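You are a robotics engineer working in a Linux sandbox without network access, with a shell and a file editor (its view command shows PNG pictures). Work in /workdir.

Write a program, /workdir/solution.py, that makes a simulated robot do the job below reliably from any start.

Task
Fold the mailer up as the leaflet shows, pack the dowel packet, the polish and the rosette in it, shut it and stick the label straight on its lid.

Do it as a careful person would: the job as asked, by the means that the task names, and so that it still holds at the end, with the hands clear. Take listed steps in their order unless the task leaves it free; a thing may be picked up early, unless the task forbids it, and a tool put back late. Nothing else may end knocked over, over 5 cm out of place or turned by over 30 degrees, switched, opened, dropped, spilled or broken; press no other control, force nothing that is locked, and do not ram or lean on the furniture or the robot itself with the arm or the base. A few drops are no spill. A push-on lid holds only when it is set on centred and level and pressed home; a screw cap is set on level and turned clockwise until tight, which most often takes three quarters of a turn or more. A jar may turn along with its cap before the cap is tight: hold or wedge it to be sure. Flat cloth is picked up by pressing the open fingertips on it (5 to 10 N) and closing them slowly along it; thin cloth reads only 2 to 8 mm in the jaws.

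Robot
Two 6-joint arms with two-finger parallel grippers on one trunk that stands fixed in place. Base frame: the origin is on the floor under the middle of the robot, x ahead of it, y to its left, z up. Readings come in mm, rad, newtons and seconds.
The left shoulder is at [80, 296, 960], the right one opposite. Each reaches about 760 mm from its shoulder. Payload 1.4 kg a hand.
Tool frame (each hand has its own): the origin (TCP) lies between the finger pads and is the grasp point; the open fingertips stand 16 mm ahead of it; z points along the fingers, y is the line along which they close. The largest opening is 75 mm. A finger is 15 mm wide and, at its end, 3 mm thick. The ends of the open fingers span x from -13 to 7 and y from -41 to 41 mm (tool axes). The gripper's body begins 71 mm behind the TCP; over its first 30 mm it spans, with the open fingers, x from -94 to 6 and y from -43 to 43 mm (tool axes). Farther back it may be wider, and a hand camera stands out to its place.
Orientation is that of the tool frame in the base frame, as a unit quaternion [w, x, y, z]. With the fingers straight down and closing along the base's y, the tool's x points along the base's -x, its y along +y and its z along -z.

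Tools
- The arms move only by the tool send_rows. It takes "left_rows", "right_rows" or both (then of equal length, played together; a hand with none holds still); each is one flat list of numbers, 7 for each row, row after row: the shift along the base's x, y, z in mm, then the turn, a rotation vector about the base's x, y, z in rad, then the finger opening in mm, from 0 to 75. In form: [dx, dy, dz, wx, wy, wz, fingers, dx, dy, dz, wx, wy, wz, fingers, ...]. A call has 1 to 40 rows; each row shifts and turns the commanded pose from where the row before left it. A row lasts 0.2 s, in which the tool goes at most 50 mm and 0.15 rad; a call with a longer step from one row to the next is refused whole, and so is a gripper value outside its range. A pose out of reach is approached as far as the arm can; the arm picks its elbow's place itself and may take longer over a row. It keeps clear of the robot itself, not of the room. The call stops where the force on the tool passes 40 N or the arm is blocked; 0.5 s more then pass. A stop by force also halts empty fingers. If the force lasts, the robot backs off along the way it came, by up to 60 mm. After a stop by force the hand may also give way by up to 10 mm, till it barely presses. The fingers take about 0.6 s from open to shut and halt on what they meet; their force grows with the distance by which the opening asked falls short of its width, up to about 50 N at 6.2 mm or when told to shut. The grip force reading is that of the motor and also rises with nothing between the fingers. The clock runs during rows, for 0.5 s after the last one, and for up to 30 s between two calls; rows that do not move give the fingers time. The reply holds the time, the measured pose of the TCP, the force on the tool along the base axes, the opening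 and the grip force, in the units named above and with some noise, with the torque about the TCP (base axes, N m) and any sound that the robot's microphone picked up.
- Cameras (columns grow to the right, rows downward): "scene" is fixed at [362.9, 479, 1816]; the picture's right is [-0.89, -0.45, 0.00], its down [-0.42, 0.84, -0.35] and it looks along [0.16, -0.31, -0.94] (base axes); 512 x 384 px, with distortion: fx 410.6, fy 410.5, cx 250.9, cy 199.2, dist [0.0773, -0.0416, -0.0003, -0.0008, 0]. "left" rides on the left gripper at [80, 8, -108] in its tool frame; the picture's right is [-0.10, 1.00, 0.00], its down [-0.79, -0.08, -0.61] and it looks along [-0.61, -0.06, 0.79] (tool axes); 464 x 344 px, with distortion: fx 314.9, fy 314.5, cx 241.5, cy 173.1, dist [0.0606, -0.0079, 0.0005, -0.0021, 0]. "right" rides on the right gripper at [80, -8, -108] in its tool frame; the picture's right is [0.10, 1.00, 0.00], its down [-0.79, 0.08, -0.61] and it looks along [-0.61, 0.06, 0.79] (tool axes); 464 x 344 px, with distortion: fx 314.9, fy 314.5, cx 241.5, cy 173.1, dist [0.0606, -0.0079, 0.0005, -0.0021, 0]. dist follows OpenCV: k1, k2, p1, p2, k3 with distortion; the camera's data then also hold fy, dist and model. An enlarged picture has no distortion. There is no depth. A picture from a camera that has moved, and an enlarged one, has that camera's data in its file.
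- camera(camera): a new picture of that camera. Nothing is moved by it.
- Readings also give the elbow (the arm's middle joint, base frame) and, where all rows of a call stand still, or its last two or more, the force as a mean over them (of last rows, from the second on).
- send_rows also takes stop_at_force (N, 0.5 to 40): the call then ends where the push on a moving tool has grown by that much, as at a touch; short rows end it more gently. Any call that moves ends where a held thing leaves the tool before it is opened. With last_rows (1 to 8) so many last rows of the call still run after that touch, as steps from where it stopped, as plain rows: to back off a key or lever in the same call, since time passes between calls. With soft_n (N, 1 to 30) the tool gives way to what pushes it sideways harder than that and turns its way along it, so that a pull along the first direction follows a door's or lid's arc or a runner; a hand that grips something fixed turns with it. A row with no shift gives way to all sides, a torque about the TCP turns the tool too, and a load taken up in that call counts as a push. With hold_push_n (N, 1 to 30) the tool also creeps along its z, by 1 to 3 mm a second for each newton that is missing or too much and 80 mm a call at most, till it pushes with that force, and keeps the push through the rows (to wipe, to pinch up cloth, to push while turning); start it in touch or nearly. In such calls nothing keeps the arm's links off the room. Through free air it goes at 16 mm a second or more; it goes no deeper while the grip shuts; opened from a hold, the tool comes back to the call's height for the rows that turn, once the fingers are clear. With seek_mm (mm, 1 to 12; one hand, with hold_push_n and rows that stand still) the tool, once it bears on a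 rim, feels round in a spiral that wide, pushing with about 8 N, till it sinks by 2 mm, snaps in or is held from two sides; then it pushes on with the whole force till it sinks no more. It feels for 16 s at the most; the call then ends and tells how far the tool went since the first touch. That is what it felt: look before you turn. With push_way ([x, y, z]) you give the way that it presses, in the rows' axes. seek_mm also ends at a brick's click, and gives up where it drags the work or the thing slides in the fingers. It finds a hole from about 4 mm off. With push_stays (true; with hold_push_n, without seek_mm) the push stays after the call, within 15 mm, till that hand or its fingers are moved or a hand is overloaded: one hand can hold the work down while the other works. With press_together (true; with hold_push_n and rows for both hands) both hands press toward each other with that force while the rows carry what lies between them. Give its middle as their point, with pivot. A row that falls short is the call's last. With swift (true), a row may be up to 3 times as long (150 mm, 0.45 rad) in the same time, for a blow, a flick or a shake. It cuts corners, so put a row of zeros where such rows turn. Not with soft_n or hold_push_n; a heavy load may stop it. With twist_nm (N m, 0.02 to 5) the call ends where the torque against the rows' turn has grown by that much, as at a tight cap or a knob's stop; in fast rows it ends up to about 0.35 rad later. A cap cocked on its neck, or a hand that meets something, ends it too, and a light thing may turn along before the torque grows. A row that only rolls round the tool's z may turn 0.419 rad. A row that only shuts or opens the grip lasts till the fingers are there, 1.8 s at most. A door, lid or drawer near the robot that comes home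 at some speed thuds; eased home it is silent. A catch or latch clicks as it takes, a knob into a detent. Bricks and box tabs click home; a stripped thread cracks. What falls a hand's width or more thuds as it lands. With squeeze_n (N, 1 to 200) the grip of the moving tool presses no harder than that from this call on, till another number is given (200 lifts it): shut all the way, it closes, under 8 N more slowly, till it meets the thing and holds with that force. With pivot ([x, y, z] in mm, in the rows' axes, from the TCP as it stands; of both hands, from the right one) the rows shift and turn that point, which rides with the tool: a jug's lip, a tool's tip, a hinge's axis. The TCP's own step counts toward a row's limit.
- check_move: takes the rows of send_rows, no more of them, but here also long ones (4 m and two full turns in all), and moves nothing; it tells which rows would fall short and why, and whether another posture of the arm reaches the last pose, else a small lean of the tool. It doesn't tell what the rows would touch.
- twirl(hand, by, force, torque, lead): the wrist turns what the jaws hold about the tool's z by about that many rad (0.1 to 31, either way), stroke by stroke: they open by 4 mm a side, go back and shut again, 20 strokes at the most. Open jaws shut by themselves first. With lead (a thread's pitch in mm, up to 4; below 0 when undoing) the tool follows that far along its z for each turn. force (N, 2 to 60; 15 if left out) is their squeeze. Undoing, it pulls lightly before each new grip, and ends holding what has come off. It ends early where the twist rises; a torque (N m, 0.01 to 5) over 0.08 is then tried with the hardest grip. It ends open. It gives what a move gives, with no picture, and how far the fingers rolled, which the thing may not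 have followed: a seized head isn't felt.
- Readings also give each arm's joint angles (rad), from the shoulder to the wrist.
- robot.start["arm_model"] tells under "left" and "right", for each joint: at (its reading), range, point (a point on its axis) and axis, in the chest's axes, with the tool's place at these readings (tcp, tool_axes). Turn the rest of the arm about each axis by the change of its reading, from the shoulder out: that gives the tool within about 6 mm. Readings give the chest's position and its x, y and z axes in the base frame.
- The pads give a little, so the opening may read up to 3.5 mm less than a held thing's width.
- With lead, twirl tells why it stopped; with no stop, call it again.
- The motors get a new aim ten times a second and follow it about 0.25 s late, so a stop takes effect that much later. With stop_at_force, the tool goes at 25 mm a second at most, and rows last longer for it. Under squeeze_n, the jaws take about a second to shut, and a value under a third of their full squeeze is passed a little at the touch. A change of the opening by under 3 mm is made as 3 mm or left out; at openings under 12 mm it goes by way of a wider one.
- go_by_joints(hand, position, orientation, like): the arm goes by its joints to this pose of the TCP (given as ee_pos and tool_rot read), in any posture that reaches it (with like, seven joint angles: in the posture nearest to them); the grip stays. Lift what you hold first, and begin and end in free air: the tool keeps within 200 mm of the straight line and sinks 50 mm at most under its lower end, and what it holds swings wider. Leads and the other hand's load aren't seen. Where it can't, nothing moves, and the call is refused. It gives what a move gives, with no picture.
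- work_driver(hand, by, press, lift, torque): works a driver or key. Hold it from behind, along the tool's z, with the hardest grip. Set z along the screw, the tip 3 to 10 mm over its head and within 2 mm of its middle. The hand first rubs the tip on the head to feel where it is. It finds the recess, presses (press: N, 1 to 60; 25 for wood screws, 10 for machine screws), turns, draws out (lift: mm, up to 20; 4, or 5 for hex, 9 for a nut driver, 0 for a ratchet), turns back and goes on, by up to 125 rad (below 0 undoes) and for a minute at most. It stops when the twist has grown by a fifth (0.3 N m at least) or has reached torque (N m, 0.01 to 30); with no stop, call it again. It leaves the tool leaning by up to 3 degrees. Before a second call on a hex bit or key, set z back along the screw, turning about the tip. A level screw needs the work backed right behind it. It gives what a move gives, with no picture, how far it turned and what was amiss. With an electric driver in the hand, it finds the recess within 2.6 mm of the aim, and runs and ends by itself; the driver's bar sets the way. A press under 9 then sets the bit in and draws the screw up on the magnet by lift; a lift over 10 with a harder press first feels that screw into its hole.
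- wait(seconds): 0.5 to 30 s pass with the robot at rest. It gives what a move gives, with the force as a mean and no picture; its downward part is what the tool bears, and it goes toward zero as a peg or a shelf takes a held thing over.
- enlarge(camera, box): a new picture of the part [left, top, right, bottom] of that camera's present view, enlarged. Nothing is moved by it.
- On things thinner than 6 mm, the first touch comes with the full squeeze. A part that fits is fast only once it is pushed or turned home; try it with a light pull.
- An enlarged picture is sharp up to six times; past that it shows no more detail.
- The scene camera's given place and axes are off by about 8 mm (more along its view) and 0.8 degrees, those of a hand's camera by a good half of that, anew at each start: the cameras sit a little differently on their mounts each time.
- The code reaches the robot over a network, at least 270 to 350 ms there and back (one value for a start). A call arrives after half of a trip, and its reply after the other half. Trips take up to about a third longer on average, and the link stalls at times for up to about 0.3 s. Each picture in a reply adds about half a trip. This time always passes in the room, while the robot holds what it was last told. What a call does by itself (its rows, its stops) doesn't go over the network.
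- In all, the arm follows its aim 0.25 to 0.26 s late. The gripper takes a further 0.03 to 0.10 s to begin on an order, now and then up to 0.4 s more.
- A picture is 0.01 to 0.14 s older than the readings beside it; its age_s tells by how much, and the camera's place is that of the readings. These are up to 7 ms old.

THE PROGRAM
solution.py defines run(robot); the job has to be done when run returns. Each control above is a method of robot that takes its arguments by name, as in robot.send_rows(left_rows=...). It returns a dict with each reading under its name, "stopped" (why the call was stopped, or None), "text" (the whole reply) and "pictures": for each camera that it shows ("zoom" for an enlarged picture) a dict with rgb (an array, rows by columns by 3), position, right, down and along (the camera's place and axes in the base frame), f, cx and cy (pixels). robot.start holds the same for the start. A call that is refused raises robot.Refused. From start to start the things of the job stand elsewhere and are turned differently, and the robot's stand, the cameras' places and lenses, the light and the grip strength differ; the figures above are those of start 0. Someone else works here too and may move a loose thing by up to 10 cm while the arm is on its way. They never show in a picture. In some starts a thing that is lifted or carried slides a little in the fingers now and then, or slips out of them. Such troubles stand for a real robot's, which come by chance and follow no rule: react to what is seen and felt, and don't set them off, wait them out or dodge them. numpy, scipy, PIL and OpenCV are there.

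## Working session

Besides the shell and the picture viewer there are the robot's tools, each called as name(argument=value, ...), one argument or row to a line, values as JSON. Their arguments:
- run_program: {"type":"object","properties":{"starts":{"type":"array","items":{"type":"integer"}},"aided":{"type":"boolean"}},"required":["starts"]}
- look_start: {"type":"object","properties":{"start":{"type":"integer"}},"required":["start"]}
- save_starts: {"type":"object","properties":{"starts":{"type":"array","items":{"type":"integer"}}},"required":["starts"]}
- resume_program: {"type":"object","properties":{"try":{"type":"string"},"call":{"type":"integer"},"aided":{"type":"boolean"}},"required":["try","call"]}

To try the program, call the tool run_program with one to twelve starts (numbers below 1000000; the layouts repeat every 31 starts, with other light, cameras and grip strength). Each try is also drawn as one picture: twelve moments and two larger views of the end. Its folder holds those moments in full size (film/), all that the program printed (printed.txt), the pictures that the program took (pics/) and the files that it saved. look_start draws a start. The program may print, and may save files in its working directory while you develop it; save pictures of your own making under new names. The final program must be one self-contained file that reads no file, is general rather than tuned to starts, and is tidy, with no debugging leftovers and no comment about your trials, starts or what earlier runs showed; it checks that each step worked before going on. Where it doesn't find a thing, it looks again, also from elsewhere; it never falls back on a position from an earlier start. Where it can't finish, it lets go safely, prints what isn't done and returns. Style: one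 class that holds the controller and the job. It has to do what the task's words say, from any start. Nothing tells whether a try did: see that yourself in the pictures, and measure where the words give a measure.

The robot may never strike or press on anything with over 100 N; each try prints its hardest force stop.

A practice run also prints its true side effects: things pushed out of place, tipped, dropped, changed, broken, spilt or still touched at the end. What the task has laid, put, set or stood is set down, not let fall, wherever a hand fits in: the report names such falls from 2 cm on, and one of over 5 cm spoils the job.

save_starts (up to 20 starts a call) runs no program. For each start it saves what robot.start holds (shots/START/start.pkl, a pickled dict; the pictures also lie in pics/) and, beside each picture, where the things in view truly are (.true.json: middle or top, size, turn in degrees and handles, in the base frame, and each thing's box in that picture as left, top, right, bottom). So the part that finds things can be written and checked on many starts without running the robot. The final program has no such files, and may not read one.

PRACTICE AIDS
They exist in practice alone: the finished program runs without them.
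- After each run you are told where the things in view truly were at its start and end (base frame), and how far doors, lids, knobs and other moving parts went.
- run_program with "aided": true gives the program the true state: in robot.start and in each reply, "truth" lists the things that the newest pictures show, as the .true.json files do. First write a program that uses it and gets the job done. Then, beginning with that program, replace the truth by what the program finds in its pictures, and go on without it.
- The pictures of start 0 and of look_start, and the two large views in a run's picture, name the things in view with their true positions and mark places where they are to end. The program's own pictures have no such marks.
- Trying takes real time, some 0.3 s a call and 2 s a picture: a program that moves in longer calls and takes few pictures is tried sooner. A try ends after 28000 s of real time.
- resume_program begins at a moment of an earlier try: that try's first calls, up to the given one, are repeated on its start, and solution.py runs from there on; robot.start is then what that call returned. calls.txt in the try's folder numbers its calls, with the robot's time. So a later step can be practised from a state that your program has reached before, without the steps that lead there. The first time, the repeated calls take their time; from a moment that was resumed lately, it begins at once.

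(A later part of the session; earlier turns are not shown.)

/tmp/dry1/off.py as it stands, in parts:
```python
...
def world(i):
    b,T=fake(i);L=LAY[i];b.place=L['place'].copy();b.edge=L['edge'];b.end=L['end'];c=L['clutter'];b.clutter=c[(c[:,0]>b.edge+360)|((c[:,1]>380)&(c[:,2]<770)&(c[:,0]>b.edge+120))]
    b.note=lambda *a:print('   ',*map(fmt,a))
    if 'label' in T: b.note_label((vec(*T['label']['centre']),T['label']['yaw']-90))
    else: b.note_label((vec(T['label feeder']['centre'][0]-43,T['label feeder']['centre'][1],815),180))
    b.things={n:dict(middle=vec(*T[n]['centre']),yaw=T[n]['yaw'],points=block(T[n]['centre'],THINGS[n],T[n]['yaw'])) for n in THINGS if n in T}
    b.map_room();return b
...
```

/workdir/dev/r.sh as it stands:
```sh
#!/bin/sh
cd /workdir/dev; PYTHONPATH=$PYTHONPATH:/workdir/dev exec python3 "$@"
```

```bash
cd /workdir/dev; cat src/60_fold.py
```

```text
    # ---------------------------------------------------------------- the ways of the fingers

    @staticmethod
    def base_area(xs=(-70, 70), ys=(-36, 36)):
        return [(*xs, *ys, 0)]

    @staticmethod
    def side_areas(angles):
        """Where the side walls can be held down while they lie flat."""
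        return [(s * inner, s * outer, -38, 38, drawback) for side, s in SIDES.items()
                for inner, outer, drawback in ((103, 140, 2), (158, 190, 3))
                if angles[f"{side} outer wall"] < 4 and bend_of(angles, side) < 8]

    def scoop_work(self, angles, name):
        """The pad of an open finger catches the far edge of a row of flat panels and lifts them round a crease."""
        panel = PANELS[name]
        push, reach = -panel["out"], ROWS[name][1]

        def script(across, tilt, lean, flip):
            R = pusher(push, tilt, lean, flip)
            hinge = (panel["hinge"] + across * panel["axis"] + flip * 35 * R[:, 1]) * [1, 1, 0] + sole(R, 70) * Z
            way = [stop(hinge - (reach + 5) * push + height * Z, R, 70) for height in (40, 0)]
            for angle in np.linspace(0, 40, 6):
                tipped = turn(panel["axis"], angle)
                force = tipped @ (5 * push + (angle > 0) * panel["moment"] / reach * Z)
                way.append(stop(hinge - reach * tipped @ push, R, 70, {name: angle}, force))
            return way

        choices = [(abs(lean) / 8 + (tilt - 5) / 6, across, tilt, lean, flip) for across, tilt, lean, flip in
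                   product((-27, 27), (5, 14), (-24, -12, 0, 12, 24), (1, -1))]
        return self.lay_out(angles, [name], script, choices, self.presses(self.base_area()))

    def crease_work(self, angles, side):
        """The shut fingers raise a side wall, bend its upper part over the ears and press that down outside them."""
        s, names = SIDES[side], [f"{side} {part}" for part in ("outer wall", "wall top", "inner wall")]
        # The three creases' angles, the fingertips' distance from the last one, and their push.
        marks = [(92, 20, 6, 34, 1.5), (92, 38, 8, 36, 2), (92, 56, 10, 34, 2), (92, 72, 10, 28, 2), (90, 84, 10, 26, 2.5),
                 (74, 72, 8, 23, 1.5), (60, 84, 10, 22, 2), (46, 98, 10, 22, 2.5), (32, 110, 10, 22, 2.5),
                 (17, 122, 10, 22, 3), (2, 138, 10, 22, 3)]

        def script(across, tilt, lean, flip):
            way = self.swing_way(angles, names[0], 88, -s * across, (tilt, -10), lean, flip)
            R = pusher(-s * X, 17, lean, flip)
            for *folds, reach, push in marks:
                folds = dict(zip(names, folds))
                tip, normal = touching({**angles, **folds}, names[2], vec(s * (153 + reach), across, 0), R, 0)
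                way.append(stop(tip, R, 0, folds, push * normal))
            return way + [stop(tip - 25 * normal, R), stop(tip - 25 * normal + 25 * s * X + 20 * Z, R)]

        choices = [(lean / 10 + (45 - tilt) / 5 + abs(y) / 12, y, tilt, -s * lean, flip) for y, tilt, lean, flip in
                   product((-24, -12, 0), (45, 35), (5, 15, 25, 35), (1, -1))]
        return self.lay_out(angles, row_and_ears(side), script, choices, self.presses(self.base_area((-10 * s, -70 * s))))

    def notch_work(self, angles):
        """The fingers spread in the front wall's notch, with their straight edges ahead, and lift the wall."""
        hinge = PANELS["front wall"]["hinge"]

        def script(share, lean):
            R = pusher(X, 0, lean, 1)
            way = [stop(vec(0, -104, height), R) for height in (40, 0)]
            for angle in np.linspace(0, 45, 6):
                tipped = turn(X, -angle)
                grip = hinge + tipped @ (-46 * Y)
                held = turn(X, -share * angle)
                way.append(stop(grip + held @ vec(0, -6.4, -1.5), held @ R, 19, {"front wall": angle},
                                tipped @ vec(0, 3, min(angle / 8, 1) * PANELS["front wall"]["moment"] / 46)))
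            return way

        choices = [(10 * (0.6 - share) + abs(lean + 8) / 4, share, lean) for share, lean in product((0.6, 0.4, 0.2), (-4, -8, -15))]
        return self.lay_out(angles, ["front wall"], script, choices, self.presses(self.base_area(ys=(-30, 15))))

    @staticmethod
    def swing_way(angles, name, top, across, tilts, lean, flip):
        """The shut fingers go under the end of a raised row of panels and push it round its first crease."""
        panel, rest, (last, length, near) = PANELS[name], angles[name], ROWS[name]
        way = []
        for angle in rest + (top - rest) * np.linspace(0, 1, int((top - rest) / 14) + 3) ** 1.2:
            reach = np.interp(angle, (75, 120), (length - 13, near))
            point = (panel["hinge"] + across * panel["axis"] + reach * panel["out"]) * [1, 1, 0]
            chain = [n for n in PANELS[last]["chain"]
                     if name in PANELS[n]["chain"] and (point - PANELS[n]["hinge"]) @ panel["out"] > 0]
            R = pusher(-panel["out"], np.interp(angle, (45, 130), tilts), lean, flip)
            push = spring(name, rest, angle) / (reach + 3)
            folds = {**bowed(angles, chain[:-1], point, push), name: angle}
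            tip, normal = touching({**angles, **folds}, chain[0], point, R, 0)
            tip[2] = max(tip[2], 1.5 + sole(R))
            way.append(stop(tip, R, 0, folds, push * normal))
        first = way[0]
        outside = first["tip"] + np.interp(rest, (15, 60), (26, 14)) * panel["out"] + 14 * max(-cos(rest), 0) * Z
        return [stop(outside + 45 * Z + 8 * panel["out"], first["R"]), stop(outside, first["R"])] + way

    def swing_work(self, angles, name, top):
        areas = self.side_areas(angles) + ([] if top > 130 else self.base_area())
        offsets = (-75, -30, 30, 75) if name == "front wall" else (-52, 0, 52)
        choices = [(abs(lean) / 10 + abs(tilts[0] - 45) / 5, across, tilts, lean, flip) for across, tilts, lean, flip in
                   product(offsets, ((45, 45), (45, 20), (35, 0)), (-35, -15, 0, 15, 35), (1, -1))]
        return self.lay_out(angles, [name], partial(self.swing_way, angles, name, top), choices, self.presses(areas))

    @staticmethod
    def upright(angles):
        """How far the back wall may rise without bringing the wings into the way of a side wall that is still straight."""
        straight = any(bend_of(angles, side) < 55 for side in SIDES)
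        return max(89 - 0.53 * angles["lid"], 80) if straight else 90

    def lean_work(self, angles):
        """A back wall that has risen too far is pushed back by way of its lid."""
        def script(across, tilt, lean, flip):
            R, way = pusher(Y, tilt, lean, flip), []
            for share in np.linspace(-0.1, 1, 6):
                folds = {"back wall": angles["back wall"] + share * (self.upright(angles) - 18 - angles["back wall"]),
                         "lid": angles["lid"] - 9 * share}
                tip, normal = touching({**angles, **folds}, "lid", vec(across, 185, CARD), R, 0)
                way.append(stop(tip, R, 0, folds, abs(share) * normal))
            return [stop(way[0]["tip"] - 12 * Y - back * R[:, 2], R) for back in (45, 0)] + way

        choices = [(abs(lean) / 10 + abs(across) / 40, across, tilt, lean, flip)
                   for across, tilt, lean, flip in product((-45, 0, 45), (35, 45, 55), (-30, -15, 0, 15, 30), (1, -1))]
        return self.lay_out(angles, ["lid"], script, choices, self.presses(self.base_area() + self.side_areas(angles)))

    def upright_work(self, angles, name):
        """A creased wall that has been pushed back is pushed upright: the back wall by way of a wing of its lid."""
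        if name == "front wall":
            return self.swing_work(angles, name, 93)

        def script(side, tilt, lean, flip):
            R, way = pusher(-Y, tilt, -SIDES[side] * lean, flip), []
            for angle in np.linspace(angles[name] - 3, self.upright(angles) + 1, 6):
                tip, normal = touching({**angles, name: angle}, f"{side} wing", vec(SIDES[side] * 106, 165, 0), R, 0)
                way.append(stop(tip, R, 0, {name: angle}, 0.4 * normal))
            return [stop(way[0]["tip"] + 10 * Y - back * R[:, 2], R) for back in (45, 0)] + way

        choices = [(abs(lean - 50) / 10, side, tilt, lean, flip)
                   for side, tilt, lean, flip in product(SIDES, (-10, 5, 20, 35), (20, 35, 50, 65), (1, -1))]
        return self.lay_out(angles, [name], script, choices, self.presses(self.base_area() + self.side_areas(angles)))

    @staticmethod
    def flap_way(angles, name, top, along, reach, lever, gives, slope, veer, roll):
        """The shut fingers sweep an ear or a wing round toward the panel that bears it, which gives way a little."""
        panel, rest, wall = PANELS[name], angles[name], PANELS[name]["parent"]
        point, inward = vec(panel["hinge"][0], along, 0) + reach * panel["out"], -PANELS[wall]["out"]
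        way = []
        for angle in np.linspace(rest, top, 10):
            give = np.interp(angle - rest, (0, 15), (0, 1)) * np.interp(angle, (20, 90, 150), gives)
            folds = {name: angle, wall: angles[wall] + give}
            R = tool_axes(-panel["out"] * cos(slope) - Z * sin(slope), inward) @ turn(Z, roll)
            R = turn(cross(panel["out"], inward), np.interp(angle, (30, 130), veer)) @ R
            tip, normal = touching({**angles, **folds}, name, point, R, 0)
            way.append(stop(tip, R, 0, folds, normal * spring(name, rest, angle) / lever))
        first = way[0]
        outside = first["tip"] + 10 * (panel["out"] * sin(rest) - inward * cos(rest))
        return [stop(outside - back * first["R"][:, 2], first["R"]) for back in (55, 0)] + way

    @staticmethod
    def flap_choices(slopes, veers):
        return [(abs(slope - slopes[2]) / 15 + abs(veer[0] - veers[0][0]) / 10 + (roll % 180 > 0), slope, veer, roll)
                for slope, veer, roll in product(slopes, veers, range(0, 360, 45))]

    def ear_work(self, angles, name):
        script = partial(self.flap_way, angles, name, 158, 1.05 * PANELS[name]["hinge"][1], 31, 31, (6, 0, -10))
        choices = self.flap_choices((30, 42, 55, 70), ((0, 0), (0, 30), (-20, -20), (-20, 10), (15, 35)))
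        return self.lay_out(angles, [name], script, choices, self.presses(self.base_area() + self.side_areas(angles)))

    def wing_work(self, angles, name):
        """The fingers come from the front and begin on the wing's edge, for the lid yields first to a push nearer in."""
        script = partial(self.flap_way, angles, name, 163, 149, 31, 26, (10, 0, -17))
        choices = self.flap_choices((15, 23, 31, 42), ((42, 42), (42, 25), (52, 52), (35, 55), (32, 32)))
        cards = [card_points({**pushed_back(angles), name: angle}) for angle in np.linspace(angles[name], 163, 10)]
        return dict(self.lay_out(angles, [name], script, choices), holds=self.clear_of([self.clamps(SIDES, True)], cards))

    def roll_work(self, angles, side):
        """One finger raises a creased side wall and backs it, while the other pushes its inner part over and down."""
        s, names = SIDES[side], [f"{side} {part}" for part in ("outer wall", "wall top", "inner wall")]
        outer, top, inner = (angles[name] for name in names)
        # The two upper creases' angles, the pad's distance from the last one, the hand's least tilt, the push.
        steps = [*np.linspace((top, inner, 38, 10, 0), (80, 70, 43, 10, 2.2), 6),
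                 (76, 86, 38, 5, 2.4), (68, 104, 32, 0, 2.4), (64, 116, 27, 0, 2.4)]

        def script(across, flatter, lean, flip):
            way, steep = [], np.interp(top + inner, (55, 80), (60, 50)) - flatter
            for angle in np.linspace(outer - 3, 89, 5):
                R = pusher(-s * X, np.interp(angle, (40, 80), (45, steep)), lean, flip)
                pad, normal = touching({**angles, names[0]: angle}, names[0], vec(s * 133, across, 0), R, -flip)
                way.append(stop(pad + flip * 37 * R[:, 1], R, 74, {names[0]: angle}, normal * (angle - outer) / 35))
            for *folds, reach, least, push in steps:
                folds, point = dict(zip(names, (89, *folds))), vec(s * (153 + reach), across, 0)
                x, _, z = placed({**angles, **folds}, names[2], point)
                slant = max(least, heading((96 - s * x, z - 41)))
                R = pusher(-s * X, slant, lean, flip)
                pad, normal = touching({**angles, **folds}, names[2], point, R, flip)
                opening = (max(95 - s * pad[0], 0) + 1) / cos(slant)
                way.append(stop(pad - flip * opening / 2 * R[:, 1], R, opening, folds, normal * push - 2 * s * X))
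            first = way[0]
            start = [stop(first["tip"] + 8 * s * X - back * first["R"][:, 2], first["R"], 74) for back in (50, 0)]
            return start + way + [stop(way[-1]["tip"] - 55 * R[:, 2], R, 24, folds)]

        choices = [(lean / 10 + abs(y) / 12 + flatter / 2, y, flatter, -s * lean, flip) for y, flatter, lean, flip in
                   product((-24, -12, 0, 12), (0, 5), (5, 15, 25, 35), (1, -1))]
        return self.lay_out(angles, row_and_ears(side), script, choices, self.presses(self.base_area((-10 * s, -70 * s))),
                            *[self.clamps([OTHER[side]])] * int(locked(angles, OTHER[side])))

    def tuck_work(self, angles, top):
        """While the other hand holds the lid, the shut fingers push the tuck round, at first by its edge."""
        rest = angles["tuck"]

        def script(across, tilt, lean, flip):
            R, way = pusher(Y, tilt, lean, flip), []
            for angle in np.linspace(rest, top, 9):
                tip, normal = touching({**angles, "tuck": angle}, "tuck", vec(across, 237, 0), R, 0)
                way.append(stop(tip, R, 0, {"tuck": angle}, normal * spring("tuck", rest, angle) / 23))
            outside = way[0]["tip"] - 10 * unit(way[0]["force"])
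            return [stop(outside + back * (Z - 0.4 * R[:, 2]), R) for back in (35, 0)] + way

        choices = [(abs(lean) / 10 + abs(across) / 20 + abs(tilt - 35) / 4, across, tilt, lean, flip) for across, tilt, lean, flip in
                   product((-30, 0, 30), (20, 28, 35, 45), (-30, -15, 0, 15, 30), (1, -1))]
        return self.lay_out(angles, ["tuck"], script, choices, self.clamps(lid=panel_frames(angles)["lid"]))

    def enter_work(self, angles):
        """With the mailer propped, the fingers straddle the tuck's crease, squeeze it past the front wall and press the lid home."""
        lid, tuck = angles["lid"], angles["tuck"]
        seat = np.clip(lid + 12, 40, 50)
        # The lid's and the tuck's angles, the front pad's distance from their crease, the tilt, the jaws' slack, the push.
        marks = [(lid, tuck, 29.5, 0, 2, 0, 0), ((lid + seat) / 2, tuck + 31, 33, 0, 5.3, 1.1, -2.1),
                 (seat + 4, 65, 38.5, 2, 0.4, -0.6, -1.2), (seat + 5.5, 108, 33.5, seat - 2, 3.8, 1.8, -1.2),
                 *((angle, 108, 33.5, angle - 1.5, 3.8, 1.9, -1.4) for angle in (seat / 2 + 32, 60, 71))]

        def script(across, least, most, lean, flip):
            way, corner = [], -7 * abs(sin(lean))
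            for *folds, reach, tilt, slack, ahead, up in marks:
                folds, R = dict(zip(("lid", "tuck"), folds)), pusher(Y, np.clip(tilt, least, most), lean, flip)
                frames, closing = panel_frames({**angles, **folds}), flip * R[:, 1]
                (top, on_top), (front, on_front) = frames["lid"], frames["tuck"]
                pad = front @ vec(across, 204 + reach, 0) + on_front
                opening = min((on_top - pad) @ top[:, 2] / (closing @ top[:, 2]) + slack, 73)
                way.append(stop(pad + opening / 2 * closing + corner * R[:, 2], R, opening, folds, vec(0, ahead, up)))
            back = (pad + opening * closing - on_top) @ top
            for *folds, tilt, opening, share in [(74, 102, 50, 38, 0.5), (77, 100, 38, 44, 1), (84, 95, 28, 52, 1),
                                                 (91, 90, 25, 52, 1)]:
                folds, R = dict(zip(("lid", "tuck"), folds)), pusher(Y, tilt, lean, flip)
                tip = placed({**angles, **folds}, "lid", back + share * (vec(across, 184, 0) - back))
                way.append(stop(tip + R @ vec(0, -flip * opening / 2, corner), R, opening, folds, vec(0, -0.6, -3)))
            return [stop(way[0]["tip"] + height * Z, pusher(Y, max(tilt, least), lean, flip), way[0]["opening"])
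                    for height, tilt in ((45, 12), (18, 0))] + way

        choices = [(lean ** 2 / 40 + least / 2 + (70 - most) / 2, 0, least, most, lean, flip)
                   for least, most, lean, flip in product((0, 10), (70, 62, 55), (-20, -10, 0, 10, 20), (1, -1))]
        return self.lay_out(angles, ["lid", "front wall"], script, choices, self.props())

    def home_work(self, angles):
        """Both fingertips press the lid home near its front edge."""
        def script(across, tilt, flip):
            R, way = pusher(X, 0, tilt, flip), []
            for angle, push in zip(np.linspace(angles["lid"] - 2, 91, 5), (0, 3, 4, 4, 6)):
                tip = placed({**angles, "lid": angle}, "lid", vec(across, 184, 0)) + sole(R) * Z
                way.append(stop(tip, R, 28, {"lid": angle}, -push * Z))
            return [stop(way[0]["tip"] + height * Z, R, 28) for height in (45, 10)] + way

        choices = [(abs(tilt) / 10 + abs(across) / 10, across, tilt, flip)
                   for across, tilt, flip in product((-25, 0, 25), range(-45, 46, 15), (1, -1))]
        return self.lay_out(angles, ["lid"], script, choices)

    def grips(self, name):
        """Headings and leans in which the right hand can take a thing off the table, with their room to spare."""
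        thing, (length, width, _) = self.things[name], THINGS[name]
        found = np.array(list(product(thing["yaw"] + np.arange(0, 360, 90 if width else 15), range(10, 61, 5))))
        tips, Rs = (np.array(part) for part in zip(*(grip_pose(thing["middle"] * [1, 1, 0] + TABLE * Z, *grip) for grip in found)))
        q, slack = self.solve("right", np.stack([tips, tips + 70 * Z], 1), Rs[:, None])
        self.map_room(without=name)
        gaps = self.gaps(self.balls("right", q, 72.0), *self.surroundings("right")[:2]) + 9 * (np.arange(len(RADII)) < 6)
        self.map_room()
        spare = np.minimum(gaps.min((1, 2)), 60 * slack.min(1) - 3)
        return found[spare > 2], np.minimum(spare[spare > 2], 10)

    def pack_work(self, angles, name):
        """The right hand, leaning away from the lid, sets a thing down in the tray, clear of what is packed."""
        (length, width, height), (grips, spare), rng = THINGS[name], self.grips(name), np.random.default_rng(2)
        if not len(grips):
            raise Failure(f"the {name} is out of reach")
        card, packed = cKDTree(card_points(angles)), cKDTree(np.concatenate([[1e3 * Z], *self.packed.values()]))

        def script(x, y, heading, lean, grip, yaw):
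            tip, R = grip_pose(vec(x, y, CARD + 1 + length / 2 * abs(sin(lean - grip[1]))), heading, lean)
            opening = (length if abs(cos(yaw - heading)) > 0.5 or not width else width) + 9
            return [stop(tip + share * (Z - lean / 90 * Y), R, opening) for share in (95, 65, 40, 20, 0)]

        choices = []
        for n in rng.integers(len(grips), size=1500):
            x, y, heading, lean = rng.normal((*SPOTS[name], 0, grips[n, 1]), (6, 5, 12 if width else 20, 8))
            settings = x, y, heading, lean, grips[n], heading + self.things[name]["yaw"] - grips[n, 0]
            way, body = script(*settings), block((x, y), THINGS[name], settings[-1]) + (CARD - TABLE) * Z
            balls = np.array([s["tip"] + (HAND[:, :3] + np.outer(HAND[:, 3], Y) * s["opening"] / 2) @ s["R"].T for s in way])
            over_floor = balls[..., 2] > 15
            gap = min((card.query(balls)[0] - HAND[:, 4])[over_floor].min(), (packed.query(balls)[0] - HAND[:, 4]).min() + 3,
                      packed.query(body)[0].min(), *(np.r_[70, 49] - body[:, :2].max(0)), *(body[:, :2].min(0) + [70, 46]))
            if gap > 0 and abs(lean - grips[n, 1]) < 16:
                choices.append((20 - 2 * min(gap, 6) - spare[n] / 2 + abs(lean - grips[n, 1]) / 5
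                                + np.hypot(*(vec(x, y) - SPOTS[name])) / 4 - 5, *settings))
        if not choices:
            raise Failure(f"there is no room for the {name}")
        return dict(self.lay_out(angles, ["base"], script, sorted(choices, key=lambda choice: choice[0])[:120]), hands=["right"])

    def peel_way(self, tilt, lean, flip):
        """The fingertips' places on their way round the label's free end and up off the feeder, and the hand's axes."""
        middle, yaw = self.label
        inward = -turn(Z, yaw) @ X
        marks = np.array([(-45, 45), (-30, 0), (0, 0), (3, 9), (9, 24), (15, 38), (21, 52), (21, 85)])
        return middle + (LABEL[1] / 2 - OVERHANG) * inward + marks @ [inward, Z], pusher(inward, tilt, lean, flip)

    @staticmethod
    def lay_way(side, grip, reach=OVERHANG, aside=0.0, skew=0.0):
        """The label's far edge goes onto the lid, the rest is lowered round that edge, and the open jaws draw back."""
        ahead, R = side * Y, pusher(side * Y, 52, grip[1] + skew, grip[2])
        far = LABEL_SPOT + LABEL[1] / 2 * ahead - aside * cross(Z, ahead)
        tips = [far + reach * (Z * sin(slope) - ahead * cos(slope)) + height * Z
                for slope, height in ((38, 60), (38, 22), (38, 0), (23, 0), (11, 0), (3, 0))]
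        opened = tips[-1] + 8 * grip[2] * R[:, 1]
        return [stop(tip, R) for tip in tips] + [stop(opened - back * ahead + up * Z, R, 16)
                                                 for back, up in ((0, 0), (45, 4), (65, 45))]

    def label_grips(self):
        """The hand that best reaches the label on its feeder, and the grips in which it can take it, with their drawbacks."""
        found = []
        for hand, *grip in product(SIDES, (44, 52, 60), (-20, 0, 20), (1, -1)):
            q, slack = self.solve(hand, *self.peel_way(*grip))
            gaps = self.gaps(self.balls(hand, q, 34.0), *self.surroundings(hand)[:2])[:, 22:]
            spare = min(gaps.min(), 80 * slack.min() - 4, 10)
            if spare > 0:
                found.append((10 - spare + abs(grip[0] - 52) / 4 + abs(grip[1]) / 5, hand, grip))
        if not found:
            raise Failure("the label is out of reach")
        return min(found)[1], [(drawback, grip) for drawback, hand, grip in found if hand == min(found)[1]]

    def label_work(self, angles, hand, grips):
        """A hand lays the label on the lid, from the front or from behind, and the other presses on it."""
        x, y, z = LABEL_SPOT
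        choices = [(drawback, side, grip) for drawback, grip in grips for side in (1, -1)]
        holds = self.presses([(x - 22, x + 22, y - 28, y + 28, 0)], z)
        return dict(self.lay_out(angles, ["base"], self.lay_way, choices, holds), hands=[hand], unheld=5)

    def dab_work(self, angles, middle):
        """Both fingertips press the label down, from one end to the other."""
        def script(side, lean, flip):
            R = pusher(X, 0, lean, flip)
            tips = [middle + side * y * Y + sole(R) * Z for y in (30, 10, -10, -30)]
            return [stop(tip, R, 28) for tip in (tips[0] + 45 * Z, *tips, tips[-1] + 45 * Z)]

        choices = [(abs(lean) / 10 + (side < 0), side, lean, flip)
                   for side, lean, flip in product((1, -1), range(-45, 46, 15), (1, -1))]
        return self.lay_out(angles, ["base"], script, choices)
```

```bash
cd /workdir/dev; cat src/20_arm.py
```

```text
class MailerJob:
    """The controller of both arms, and the job."""

    def __init__(self, robot):
        self.robot = robot
        self.now = robot.start
        self.lens = robot.start["pictures"]
        self.rng = np.random.default_rng(0)
        self.chain, self.mount, self.fix, self.apex = {}, {}, {}, {}
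        self.aim, self.command, self.friction, self.doubt, self.way, self.grip = {}, {}, {}, {}, {}, {}
        self.scene_fix, self.corrected = np.zeros(6), {hand: 0 * Z for hand in SIDES}
        self.sightings, self.away = [], list(SIDES)
        self.place, self.angles = None, dict.fromkeys(NAMES[1:], 0.0)
        self.best, self.tries, self.clicks = dict(self.angles), Counter(), 0
        self.edge, self.end, self.clutter, self.things = 0.0, -1000.0, np.zeros((0, 3)), {}
        self.label, self.feeder, self.packed, self.carried = None, np.zeros((0, 3)), {}, {}
        self.map_room()
        for hand in SIDES:
            self.chain[hand] = self.read_chain(robot.start["arm_model"][hand])
            self.fix[hand] = np.zeros(len(ARM_ERRORS))
            self.chain[hand]["zero"] += self.chain[hand]["at"] - self.solve(hand, *self.true_pose(
                hand, self.chain[hand]["at"])[:2])[0]
            self.fix[hand] = ARM_USUAL.copy()
            self.aim[hand], self.command[hand] = self.joints(hand), self.joints(hand)
            self.friction[hand], self.doubt[hand], self.way[hand] = FRICTION.copy(), np.diag(DOUBT ** 2), np.zeros(6)
            self.grip[hand] = 75.0
            p, R = self.forward(hand, self.aim[hand])[:2]
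            self.mount[hand] = R.T @ (self.lens[hand]["position"] - p), R.T @ camera_axes(self.lens[hand])

    # ---------------------------------------------------------------- kinematics

    def read_chain(self, model):
        lift = vec(*self.now["chest position"]).round(-1)
        axes, points = unit(np.array(model["axis"], float)[JOINTS]), np.array(model["point"])[JOINTS] + lift
        u, _, vt = np.linalg.svd(np.array(model["tool_axes"], float).T)
        tcp, wrist = np.array(model["tcp"]) + lift, points[4] + axes[4] * dot(points[5] - points[4], axes[4])
        foot = vec(*points[0, :2], points[1, 2])
        return dict(at=np.array(model["at"])[JOINTS], range=np.array(model["range"])[JOINTS], point=points, axis=axes,
                    tcp=tcp, R=u @ vt, foot=foot, hand=(tcp - wrist) @ u @ vt + TIP, zero=np.zeros(6),
                    sign=np.where([1, 0, 0, 0, 1, 1], -np.sign(axes[0, 2]), 1),
                    bones=np.linalg.norm(np.diff([foot, *points[1:4], wrist], axis=0), axis=1))

    def forward(self, hand, q):
        """TCP pose by the motors' model, with the joints' points and axes."""
        c = self.chain[hand]
        R, t, points, axes = np.eye(3), np.zeros(3), [], []
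        for point, axis, angle in zip(c["point"], c["axis"], q - c["at"]):
            points.append(R @ point + t)
            axes.append(R @ axis)
            R = R @ exp(axis * angle)
            t = points[-1] - R @ point
        return R @ c["tcp"] + t, R @ c["R"], np.array(points), np.array(axes)

    def true_pose(self, hand, q, fix=None):
        """Fingertip pose with the calibration applied, and its Jacobian."""
        fix = self.fix[hand] if fix is None else fix
        p, R, points, axes = self.forward(hand, q + fix[:6])
        sag = fix[18:21] * levers(p, R, points, axes) / 100
        move = sag @ cross(axes[1:4], p - points[1:4]) + fix[21:25] @ unit(np.diff(points[:5], axis=0))
        tilt = exp(fix[9:12])
        R = tilt @ exp(sag @ axes[1:4]) @ R
        tip = tilt @ (p + move - MIDDLE) + MIDDLE + fix[6:9] + R @ TIP
        return tip, R, np.vstack([cross(axes, p + R @ TIP - points).T, axes.T])

    def solve(self, hand, tips, Rs):
        """Rough joint angles for many poses at once, and how far they keep from the joints' limits."""
        c, fix = self.chain[hand], self.fix[hand]
        tilt, (offset, upper, fore, knuckle) = exp(fix[9:12]), c["bones"] + fix[21:25]
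        Rs = tilt.T @ Rs
        w = (tips - MIDDLE - fix[6:9]) @ tilt + MIDDLE - Rs @ c["hand"] - c["foot"]
        out = unit(w * [1, 1, 0])
        side, z = cross(Z, out), Rs[..., 2]
        pitch = np.arctan2(dot(z, out), z[..., 2]) % (2 * np.pi)
        r, h = dot(w, out) - offset - knuckle * np.sin(pitch), w[..., 2] - knuckle * np.cos(pitch)
        bend = np.arccos(np.clip((r * r + h * h - upper ** 2 - fore ** 2) / (2 * upper * fore), -1, 1))
        lean = np.arctan2(r, h) - np.arctan2(fore * np.sin(bend), upper + fore * np.cos(bend))
        q = np.stack([-np.arctan2(out[..., 1], out[..., 0]), lean, bend, pitch - lean - bend,
                      np.arcsin(np.clip(dot(z, side), -1, 1)),
                      np.arctan2(-dot(Rs[..., 0], side), dot(Rs[..., 1], side))], -1)
        q = q * c["sign"] + c["zero"] - fix[:6]
        low, high = c["range"].T
        return q, np.minimum(np.minimum(q - low, high - q).min(-1), bend - 0.3)

    def balls(self, hand, q, opening):
        """Centres of the balls that cover an arm, for many joint angles at once."""
        c, fix = self.chain[hand], self.fix[hand]
        a = np.moveaxis((q + fix[:6] - c["zero"]) * c["sign"], -1, 0)[..., None]
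        out = X * np.cos(a[0]) - Y * np.sin(a[0])
        side = cross(Z, out)
        bones = c["bones"] + fix[21:25]
        points = [c["foot"] + bones[0] * out]
        for length, pitch in zip(bones[1:], np.cumsum(a[1:4], 0)):
            along = out * np.sin(pitch) + Z * np.cos(pitch)
            points.append(points[-1] + length * along)
        z, y = along * np.cos(a[4]) + side * np.sin(a[4]), side * np.cos(a[4]) - along * np.sin(a[4])
        y = y * np.cos(a[5]) + cross(y, z) * np.sin(a[5])
        local = HAND[:, :3] + c["hand"] + np.multiply.outer(opening, HAND[:, 3])[..., None] * Y / 2
        links = [points[i] + u * (points[i + 1] - points[i]) + off * cross(along, side) for i, u, off, _ in ARM]
        centres = np.concatenate([points[3][..., None, :] + local @ np.stack([cross(y, z), y, z], -2),
                                  np.stack(links, -2)], -2)
        return (centres - MIDDLE) @ exp(fix[9:12]).T + MIDDLE + fix[6:9]

    def inverse(self, hand, tip, R, q=None):
        """Joint angles for a true fingertip pose."""
        weight = vec(1, 1, 1, 120, 120, 120)
        low, high = self.chain[hand]["range"].T + [[0.03], [-0.03]]
        low[2] += 0.25
        q = np.clip(self.solve(hand, tip, R)[0] if q is None else q, low, high)
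        for _ in range(30):
            p1, R1, J = self.true_pose(hand, q)
            e = np.r_[tip - p1, log(R @ R1.T)] * weight
            if np.linalg.norm(e) < 0.05:
                break
            J = J * weight[:, None]
            step = np.linalg.solve(J.T @ J + 10 * np.eye(6), J.T @ e)
            q = np.clip(q + step * min(1.0, 0.4 / np.abs(step).max()), low, high)
        if np.linalg.norm(e) > 5:
            raise Failure(f"the {hand} hand cannot reach {np.round(tip)}")
        return q

    def joints(self, hand):
        """The motors' angles, steadied with the reading of the TCP."""
        q = np.array(self.now[hand + "_joint angles"], float)[JOINTS]
        p, _, points, axes = self.forward(hand, q)
        J = cross(axes, p - points).T
        return q + J.T @ np.linalg.solve(J @ J.T + 200 ** 2 * np.eye(3), self.now[hand + "_ee_pos"] - p)

    def links(self, hand):
        return self.joints(hand) - PLAY * self.way[hand]

    def pose(self, hand):
        return self.true_pose(hand, self.links(hand))[:2]

    def goal(self, hand):
        return self.true_pose(hand, self.aim[hand])[:2]

    def width(self, hand):
        return self.now[hand + "_gripper_width"]

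    # ---------------------------------------------------------------- motion

    def call(self, name, **args):
        try:
            reply = getattr(self.robot, name)(**args)
        except self.robot.Refused as refusal:
            self.aim = {hand: self.links(hand) for hand in SIDES}
            raise Failure(f"the robot refused a call ({refusal})") from None
        if "left_ee_pos" in reply:
            self.now = reply
            self.clicks += "click" in reply["text"]
        return reply

    def play(self, hand, plan, **options):
        """Send a list of (commanded joint angles, opening); tells whether the hand got to its end."""
        for first in range(0, len(plan), 40):
            commands, openings = zip((self.command[hand], None), *plan[first:first + 40])
            poses = [self.forward(hand, command)[:2] for command in commands]
            rows = [float(value) for (p0, R0), (p1, R1), opening in zip(poses, poses[1:], openings[1:])
                    for value in (*(p1 - p0), *log(R1 @ R0.T), opening)]
            reply = self.call("send_rows", **{hand + "_rows": rows}, **options)
            self.command[hand], self.grip[hand] = commands[-1], openings[-1]
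            if reply["stopped"]:
                # A stop makes both arms slack, so one that was pressing has to press again.
                other = OTHER[hand]
                command, aim = self.command[other], self.aim[other]
                self.resync(hand)
                self.resync(other)
                if np.abs(command - aim).max() > 0.07:
                    self.aim[other] = aim
                    self.play(other, [(q, self.grip[other]) for q in np.linspace(self.command[other], command, 10)[1:]])
                return False
            if short := re.search(r"out of reach.*?row (\d+).*?short by ([\d.]+) mm", reply["text"]):
                row = int(short[1])
                share = min(float(short[2]) / (np.linalg.norm(poses[row][0] - poses[row - 1][0]) + 0.1), 1)
                self.resync(hand)
                self.command[hand] = commands[row] + (commands[row - 1] - commands[row]) * share
                return False
        return True

    def resync(self, hand):
        self.command[hand], self.aim[hand] = self.joints(hand), self.links(hand)
        self.doubt[hand][:6, :6] += np.diag((4 * DOUBT[:6]) ** 2)

    def burden(self, hand, q):
        """How the joints' friction scales with the weight that they bear in a posture."""
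        return np.r_[1, (0.05, 0.6, 0.85) + np.abs(levers(*self.forward(hand, q))) / (400, 700, 330), 1, 1]

    def track(self, hand, path):
        """Commands that take the joints along (angles, opening, force), ahead of their friction, and ease out."""
        plan, last, at = [], self.command[hand], self.links(hand)
        lead = np.clip((last - at) / (self.friction[hand] * self.burden(hand, at) + PLAY), -1, 1)
        for q, grip, force in path:
            friction, moves = self.friction[hand] * self.burden(hand, q), np.abs(q - at) > DEADBAND
            self.way[hand] = np.where(moves, np.sign(q - at), self.way[hand])
            lead, at = np.where(moves, self.way[hand], lead), np.where(moves, q, at)
            steps = [at + lead * (friction + PLAY)]
            if force is not None:
                J = self.true_pose(hand, q)[2][:3]
                give = J.T @ force / STIFFNESS
                give += np.where(np.abs(q - self.aim[hand]) > 4e-4, lead, np.tanh(give / 0.005)) * (friction + PLAY)
                steps = [q + give * MOST_LAG / max(np.linalg.norm(J @ give), MOST_LAG)]
            if not plan and np.abs(steps[0] - q + self.aim[hand] - last).max() > 0.01:
                steps.insert(0, steps[0] - q + self.aim[hand])
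            for step in steps:
                (p0, R0), (p1, R1) = self.forward(hand, last)[:2], self.forward(hand, step)[:2]
                n = int(max(np.linalg.norm(p1 - p0) / 46, np.linalg.norm(log(R1 @ R0.T)) / 0.135)) + 1
                plan += [(last + (step - last) * (i + 1) / n, grip) for i in range(n)]
                last = step
            self.aim[hand] = q
        before = plan[-2][0] if len(plan) > 1 else self.command[hand]
        return plan[:-1] + [(before + share * (last - before), plan[-1][1]) for share in (0.55, 0.85, 1, 1)]

    def learn_friction(self, hand, before, most=np.inf):
        """After a move through free air, the joints' lags show their friction and where the command truly stands.

        If the hand ends more than so many mm off its goal, it is the command that is in doubt."""
        if np.linalg.norm(self.pose(hand)[0] - self.goal(hand)[0]) > most:
            self.doubt[hand][:6, :6] += np.diag((10 * DOUBT[:6]) ** 2)
        q, way = self.joints(hand), self.way[hand]
        burden, inverse = way * self.burden(hand, q), np.linalg.inv(self.true_pose(hand, q)[2])
        surplus = self.command[hand] - q - burden * self.friction[hand]
        k = (np.abs(q - before) > 0.002) | (way * surplus > 0)
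        H, P = np.c_[inverse, np.diag(burden)][k], self.doubt[hand] + np.diag(DRIFT ** 2)
        noise = inverse[k] * (DOUBT[:6] / 3) ** 2 @ inverse[k].T + 0.0025 ** 2 * np.eye(k.sum())
        gain = P @ H.T @ np.linalg.inv(H @ P @ H.T + noise)
        change = gain @ surplus[k]
        self.command[hand], self.doubt[hand] = self.command[hand] - inverse @ change[:6], P - gain @ H @ P
        self.friction[hand] = np.clip(self.friction[hand] + change[6:], 0.4 * FRICTION, 2 * FRICTION)

    def trace(self, hand, stops, step):
        """Joint path along straight lines through stops of (tip, axes, opening, force); None keeps a value."""
        q, grip, path = self.aim[hand], self.grip[hand], []
        p0, R0 = self.goal(hand)
        for stop in stops:
            p1, R1, opening, force = (*stop, None, None, None)[:4]
            p1, R1 = p0 if p1 is None else p1, R0 if R1 is None else R1
            start, grip = grip, grip if opening is None else float(opening)
            spin = log(R1 @ R0.T)
            n = int(max(np.linalg.norm(p1 - p0) / step, np.linalg.norm(spin) / min(0.12, step / 100),
                        abs(grip - start) / (2 * step))) + 1
            for u in (np.arange(n) + 1) / n:
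                q = self.inverse(hand, p0 + (p1 - p0) * u, exp(spin * u) @ R0, q)
                path.append((q, start + (grip - start) * u, force))
            p0, R0 = p1, R1
        return path

    def move(self, hand, *stops, step=15.0, exact=None, rest=0, **options):
        """Go through some stops; tells whether nothing stopped the hand."""
        before, error, plan = self.joints(hand), self.error(hand), self.track(hand, self.trace(hand, stops, step))
        free = self.play(hand, plan + plan[-1:] * (1 if exact else rest), **options)
        return free and (not exact or self.error(hand) < error + 11 and self.settle(hand, before, exact))

    def error(self, hand):
        (p, R), (goal, axes) = self.pose(hand), self.goal(hand)
        return np.linalg.norm(np.r_[p - goal, 50 * log(R @ axes.T)])

    def settle(self, hand, before, exact):
        """Correct a move till the tips are within so many mm of their goal; if they are held up, take that back."""
        friction, doubt, shift = self.friction[hand], self.doubt[hand].copy(), 0
        for again in (True, True, True, False):
            command = self.command[hand]
            self.learn_friction(hand, before)
            before, shift = self.joints(hand), shift + command - self.command[hand]
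            if self.error(hand) < (exact if again else exact + 3):
                return True
            if not again:
                self.friction[hand], self.doubt[hand], self.command[hand] = friction, doubt, self.command[hand] + shift
            if not self.play(hand, self.track(hand, [(self.aim[hand], self.grip[hand], None)])):
                break
        self.note("NOT SETTLED", hand, self.error(hand))
        return False

    def map_room(self, without=None):
        """Work out how far each place over the table is from all that stands on it, but for the mailer."""
        groups = [thing["points"] for name, thing in self.things.items() if name != without]
        index = np.round((np.concatenate([self.clutter, self.feeder, *groups]) - GRID[0, 0]) / (2 * CELL)).astype(int)
        free = np.ones((*GRID[::2, ::2].shape[:2], 64), bool)
        free[tuple(index[((index >= 0) & (index < free.shape)).all(1)].T)] = free[-1, -1, -1] = False
        self.room = 2 * CELL * distance_transform_edt(free).astype(np.float32) - 2

    def clearance(self, points):
        """How far points are from the robot's stand and from the things on the table."""
        x, y, z = np.moveaxis(points, -1, 0)
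        plate = np.hypot(np.maximum(x - 182, 0), np.maximum(z - 865, 0))
        feet = np.hypot(np.maximum(np.hypot(x - 60, np.abs(y) - 300) - 76, 0), np.maximum(z - 985, 0))
        index = np.moveaxis(points - GRID[0, 0], -1, 0) / (2 * CELL)
        return np.min([plate, feet, map_coordinates(self.room, index, order=1, mode="nearest")], 0)

    def gaps(self, balls, card=None, place=None, other=None, touch=0.0):
        """Each ball's distance from the table, the card, the robot's body, the other things and the other arm."""
        gap = np.hypot(np.maximum(balls[..., 2] - TABLE, 0), np.maximum(self.edge - balls[..., 0], 0))
        if card is not None:
            M, origin = box_frame(place)
            gap = np.minimum(gap, card.query((balls - origin) @ M, distance_upper_bound=100)[0] - CARD / 2)
        gap += touch
        gap[..., :UPPER_ARM] = np.minimum(gap[..., :UPPER_ARM], self.clearance(balls[..., :UPPER_ARM, :]))
        if other is not None:
            gap = np.minimum(gap, (cdist(balls.reshape(-1, 3), other) - RADII).min(1).reshape(gap.shape))
        return gap - RADII

    def surroundings(self, hand):
        other = self.balls(OTHER[hand], self.links(OTHER[hand]), self.width(OTHER[hand]))
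        card = None if self.place is None else cKDTree(card_points(self.angles))
        return card, self.place, other

    def free_route(self, hand, goal, opening, load, wanted):
        """Postures that lead to a goal round whatever is in the way: two trees grow toward each other."""
        start, around = self.aim[hand], self.surroundings(hand)
        low, high = self.chain[hand]["range"].T + [[0.1], [-0.1]]
        low[2] += 0.45

        def spare(q):
            return self.gaps(self.balls(hand, q, opening), *around) - load * (np.arange(len(RADII)) < 2)

        def advance(a, b):
            q = line(a, b, 0.035)
            needs = [np.minimum(gap + 40 * np.abs(q - end).max(1)[:, None], margin) for end, gap in ends]
            blocked = (spare(q) < np.minimum(*needs)).any(1)
            return np.r_[[a], q][blocked.argmax() * 3 // 4] if blocked.any() else b

        def backed(q, scatter):
            _, R, J = self.true_pose(hand, q)
            shift = self.rng.random(2) @ [Z, -R[:, 2]] + self.rng.normal(0, 0.25, 3)
            return q + scatter * np.clip(np.linalg.solve(J, np.r_[70 * shift, self.rng.normal(0, 0.06, 3)]), -0.6, 0.6)

        ends, trees = [(end, spare(end) - 1.5) for end in (start, goal)], ([[start]], [[goal]])
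        for i in range(900):
            margin = np.interp(i, (100, 500), (wanted, 11))
            if i % 4 < 2:
                tree = trees[1 - i % 2]
                target = backed(tree[self.rng.integers(len(tree))][-1], min(i, 1))
            else:
                target = start + (goal - start) * self.rng.random() + self.rng.normal((0, -0.4, 0, 0.25, 0, 0), 0.3)
            target, halves = np.clip(target, low, high), []
            for tree in trees[::1 if i % 2 else -1]:
                route = min(tree, key=lambda route: np.abs(route[-1] - target).sum())
                halves.append(route + [advance(route[-1], target)])
                target = halves[-1][-1]
                if np.abs(target - route[-1]).max() > 0.02:
                    tree.append(halves[-1])
            if np.array_equal(halves[0][-1], halves[1][-1]):
                route, short = (halves[0] + halves[1][-2::-1])[::1 if i % 2 else -1], [start]
                while len(route) > 1:
                    skip = next((n for n in range(len(route) - 1, 1, -1) if advance(route[0], route[n]) is route[n]), 1)
                    route = route[skip:]
                    short.append(route[0])
                return short
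        raise Failure(f"the {hand} arm finds no free way")

    def travel(self, hand, goal, opening=None, load=0.0):
        """Go by the joints through free air; a load reaches that far round the fingertips."""
        opening = self.grip[hand] if opening is None else opening
        for margin in (25, 45, 60):
            route = self.free_route(hand, goal, opening, load, margin)
            self.away = [other for other in self.away if other != hand] + [hand]
            path = [(q, opening, None) for a, b in zip(route, route[1:]) for q in line(a, b, 0.075)]
            plan, before = self.track(hand, path), self.joints(hand)
            empty = self.width(hand) < self.grip[hand] + 3
            if self.play(hand, plan + plan[-1:], **dict(squeeze_n=200) if empty else {}):
                return self.learn_friction(hand, before, 25)
        raise Failure(f"the {hand} arm met something on its way")

    def go(self, hand, tip, R, opening=None, load=0.0):
        self.travel(hand, self.inverse(hand, tip, R), opening, load)

    def park(self, *hands):
        """Take these hands aside, the one that moved last first."""
        for hand in [hand for hand in self.away[::-1] if hand in hands]:
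            out = vec(0.45, -0.9 * SIDES[hand], 0)
            aside = self.chain[hand]["foot"] + 270 * out, turn(Z, heading(out)) @ DOWN
            try:
                self.go(hand, *aside)
            except Failure:
                tip, R = self.pose(hand)
                self.move(hand, (tip + 35 * (Z - R[:, 2]),), step=8)
                self.go(hand, *aside)
            self.away.remove(hand)
            self.fix[hand][6:9] -= self.corrected[hand]
            self.corrected[hand] = 0 * Z
```

```bash
cd /workdir/dev; cat dry.py | head -150; cat /tmp/dry1/out.txt | tail -3 | cut -c1-400
```

```text
"""kinematic dry run"""
from off import *
class Dry(MailerJob):
    def __init__(s,b,quiet=True):
        s.__dict__.update(b.__dict__);s.__dict__.pop('note',0);s.quiet=quiet;s.rows=0;s.legs=0;s.w={h:0. for h in SIDES};s.lines=[]
    def note(s,*a):
        if not s.quiet: print('   ',*map(fmt,a),flush=True)
    say=note
    def mark(s,a=''):s.marked=a
    def st(s,*a):pass
    def watch(s):pass
    def closeup(s,*a):pass
    def peek(s,*a):pass
    def joints(s,h): return s.aim[h] if h in s.aim else super().joints(h)
    def links(s,h): return s.joints(h)
    def width(s,h): return 13.4 if 16<s.grip[h]<19 else max(s.grip[h],2.)
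    def play(s,h,p,**k):
        s.grip[h]=p[-1][1];s.command[h]=p[-1][0];s.rows+=len(p)+5
        return True
    def learn_friction(s,*a):pass
    def look(s,*a):return dict(at=1e3*Z)
    def zoom(s,*a):pass
    def refine(s,*a):pass
    def find_slot(s,h,tip):
        s.move(h,s.at(tip));return 0*Z
    def locate(s,*a):return True
    def look_round(s):pass
    def check_unmoved(s):pass
    def search(s,h,find,near):
        return MailerJob.search(s,h,lambda p:1,near) and s.label
    def find_things(s,p):return {k:{"match":1,**v} for k,v in s.things.items()}
    def find_label(s,*a):return None
    def held_label(s,*a):return ()
    def label_on_lid(s):s.check();return LABEL_SPOT,0
    def where(s,e): return [f.name for f in traceback.extract_tb(e.__traceback__)][1:]
    def wedged(s,h,p,f):return p,f["tuck"]
    def holding(s,*a):return s.grip['right']<1
    truth={}
    def check(s,*a):
        s.park(*SIDES);s.angles={**s.angles,**(a[0] if a else {})}
    def slide(s,*a): s.legs+=1;super().slide(*a)
    def carry_out(s,plan,action):
        s.lines.append(f"{plan['hand'][0]} {plan['score']:.0f}");super().carry_out(plan,action)
def dump(b,tag):
    if getattr(b,'tag',None) is not None:
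        os.makedirs('/workdir/dev/drystates',exist_ok=True);pickle.dump({k:v for k,v in b.__dict__.items() if k not in('robot','f','room','note')},open(f'/workdir/dev/drystates/{b.tag}_{tag}.pkl','wb'))
def drystate(name,quiet=False):
    s=Dry.__new__(Dry);s.__dict__.update(pickle.load(open(f'/workdir/dev/drystates/{name}.pkl','rb')));s.map_room();s.quiet=quiet;s.tag=None;return s
def whole(b,first=1,last=99):
    t=time.time()
    try:
        for name,step in list(b.steps().items())[first:last]:
            more=True
            while more:
                legs=b.legs;n=len(b.lines);b.marked=''
                more=step()
                if len(b.lines)>n: print(f'  {short(b.marked)}:{b.lines[-1]}',end='',flush=True)
                elif b.tries['slide']: print(f' @{b.legs-legs}{b.place.round().astype(int).tolist()}',end='',flush=True)
                if b.tries['slide']>3: raise Failure('slides')
            print(f' <{short(name)}>',end='',flush=True);dump(b,short(name))
    except Failure as e:
        print(' FAIL',e,traceback.format_exc() if not b.quiet else b.where(e),end='');dump(b,'fail')
    print(f'  | {b.rows*.2:.0f}s cpu {time.time()-t:.0f}')
if __name__=='__main__':
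    for a in sys.argv[1:]:
        print(a,end=' ')
        if ':' in a: r,n=a.split(':');whole(Dry(loadstate(r,int(n)),quiet=False))
        else: b=Dry(world(int(a)));b.tag=a;whole(b)
12  @1[479, 165, 6]  ltfw:l -1  rtfw:r 13  ltl:l 11  rtbw:l 2  rtfw:r -2 @1[359, 75, 81]  titlbe:r 1  titlfe:r 12  titrbe:l 15  titrfe:l 13  stbwu:l 12  stfwu:r 4  ltlow:r 14  ctlow:r 4  ltrow:l 12 @1[434, 210, -99]  ctrow:r 11  rtlow:l 8  rtrow:r 9 <futt> @1[389, 165, -77] <ptdp> <ptp> <ptr>  ftt:l 12  ftlw:l 11  ftrw:r 11  ptti:l 5 <stm> @1[344, 30, -129] <ttl> <liotl>  :l 15 <pio>  | 1960s cpu 
19  @1[443, 162, 4]  ltfw:l 0  rtfw:r 13  ltl:l 12  rtbw:l -1  rtfw:r -12 @2[398, 12, -94]  titlbe:l 3  titlfe:l 13  titrbe:r 11  titrfe:r 14  stbwu:l 13  stfwu:r 11  ltlow:l 11  ctlow:l 10  ltrow:r 11  ctrow:r 9  rtlow:l 8  rtrow:r 11 <futt> <ptdp> <ptp> <ptr>  ftt:r 12  ftlw:l 12  ftrw:r 9  ptti:r 1 <stm> @3[383, 12, -64] <ttl> <liotl>  :l 14 <pio>  | 2049s cpu 197
23  @1[444, 174, 0]  ltfw:l 0  rtfw:r 13
```

```bash
cd /workdir/dev; pkill -f dry.py; grep -n "def world" -A32 off.py; cat > /tmp/e.py <<'E'
from off import *
for n in range(31):
    b=world(n); print(n,round(b.edge),round(b.end),b.place.round().astype(int).tolist(),'| ',end='')
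    if n%3==2: print()
E
./r.sh /tmp/e.py
```

```text
16:def world(i):
17-    b,T=fake(i);L=LAY[i];b.place=L['place'].copy();b.edge=L['edge'];b.end=L['end'];c=L['clutter'];b.clutter=c[(c[:,0]>b.edge+360)|((c[:,1]>380)&(c[:,2]<770)&(c[:,0]>b.edge+120))]
18-    b.note=lambda *a:print('   ',*map(fmt,a))
19-    if 'label' in T: b.note_label((vec(*T['label']['centre']),T['label']['yaw']-90))
20-    else: b.note_label((vec(T['label feeder']['centre'][0]-43,T['label feeder']['centre'][1],815),180))
21-    b.things={n:dict(middle=vec(*T[n]['centre']),yaw=T[n]['yaw'],points=block(T[n]['centre'],THINGS[n],T[n]['yaw'])) for n in THINGS if n in T}
22-    b.map_room();return b
23-def diag(b,w,place,room=None,top=3):
24-    M,o=box_frame(place)
25-    for hand in SIDES:
26-        q,sl=b.solve(hand,o+w['tip']@M.T,M@w['R']);balls=b.balls(hand,q,w['opening'])
27-        G=np.stack([b.gaps(balls[:,i],c,place,touch=TOUCH) for i,c in enumerate(w['cards'])],1)
28-        sp=np.minimum(G.min((1,2)),80*sl.min(1)-2.6)
29-        for i in np.argsort(-sp)[:top]:
30-            s_,k=np.unravel_index(G[i].argmin(),G[i].shape);lo,hi=b.chain[hand]['range'].T;j=sl[i].argmin()
31-            print(hand,i,w.get('settings',[0]*999)[i],'gap',G[i].min().round(1),'stop',s_,'ball',k,HAND[k].tolist() if k<len(HAND) else ARM[k-len(HAND)],'at',((balls[i,s_,k]-o)@M).round(),'slack',sl[i].min().round(2),'stop',j,'joint',np.minimum(q[i,j]-lo,hi-q[i,j]).argmin())
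32-        if w['holds']: print('  holds for',OTHER[hand],len(b.rate(OTHER[hand],w['holds'],place)[0]),'of',len(w['holds']['tip']))
33-def diag2(b,work,place,top=4):
34-    holds=work['holds'];M,origin=box_frame(place)
35-    for hand in SIDES:
36-        k,spare,balls=b.rate(hand,work,place)
37-        if not len(k): continue
38-        j,free,others=b.rate(OTHER[hand],holds,place)
39-        if not len(j): continue
40-        for i in np.argsort(-(np.minimum(spare,15)-work['cost'][k]))[:top]:
41-            path,radii=balls[i].reshape(-1,3),np.tile(RADII,len(balls[i]))
42-            D=(cdist(others[:,0].reshape(-1,3),path)-radii).reshape(len(j),len(RADII),-1)-RADII[None,:,None]
43-            ap=D.min((1,2));n=ap.argmax();a,c=np.unravel_index(D[n].argmin(),D[n].shape)
44-            press=needed_press(holds['tip'][j,0],work['tip'][k[i]],work['force'][k[i]])
45-            print(hand,work['settings'][k[i]],'apart',ap[n].round(1),'holder ball',a,'worker stop,ball',divmod(c,len(RADII)),'press',press[n].round(1),press.min().round(1),holds['tip'][j[n],0].round(),holds['R'][j[n],0][:,2].round(2))
46-def overlay(b,pic,fit,i=0,k=2):
47-    im=cv2.resize(pic['rgb'][:,:,::-1],None,fx=k,fy=k,interpolation=cv2.INTER_CUBIC).copy();eye,R=fit['cameras'][i]
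48-    e=b.outline(pic,eye,R,panel_frames(fit['angles']));o,c=b.evidence(pic,e,2)
0 351 -332 [442, 272, -89] | 1 240 -348 [379, 299, -122] | 2 296 -485 [449, 173, 31] | 
3 247 -337 [510, 268, -115] | 4 251 -493 [358, 164, -81] | 5 234 -480 [376, 270, 148] | 
6 346 -379 [479, 314, -74] | 7 292 -441 [378, 279, -87] | 8 298 -474 [457, 168, -176] | 
9 349 -440 [497, 270, -110] | 10 190 -414 [402, 280, -7] | 11 185 -557 [466, 89, -127] | 
12 280 -401 [434, 270, -122] | 13 349 -388 [466, 158, -70] | 14 345 -344 [464, 343, -102] | 
15 299 -399 [434, 345, 154] | 16 196 -494 [445, 209, -136] | 17 399 -686 [521, 286, -86] | 
18 291 -500 [450, 153, -80] | 19 295 -496 [458, 162, -101] | 20 244 -657 [452, 93, -108] | 
21 344 -453 [497, 197, -72] | 22 301 -485 [505, 170, 159] | 23 242 -388 [414, 219, -105] | 
24 394 -402 [480, 202, -91] | 25 262 -670 [488, 314, 68] | 26 294 -490 [459, 131, -45] | 
27 240 -356 [386, 337, -83] | 28 292 -345 [395, 268, -82] | 29 243 -439 [415, 227, -104] | 
30 297 -436 [463, 231, -93] | 
```

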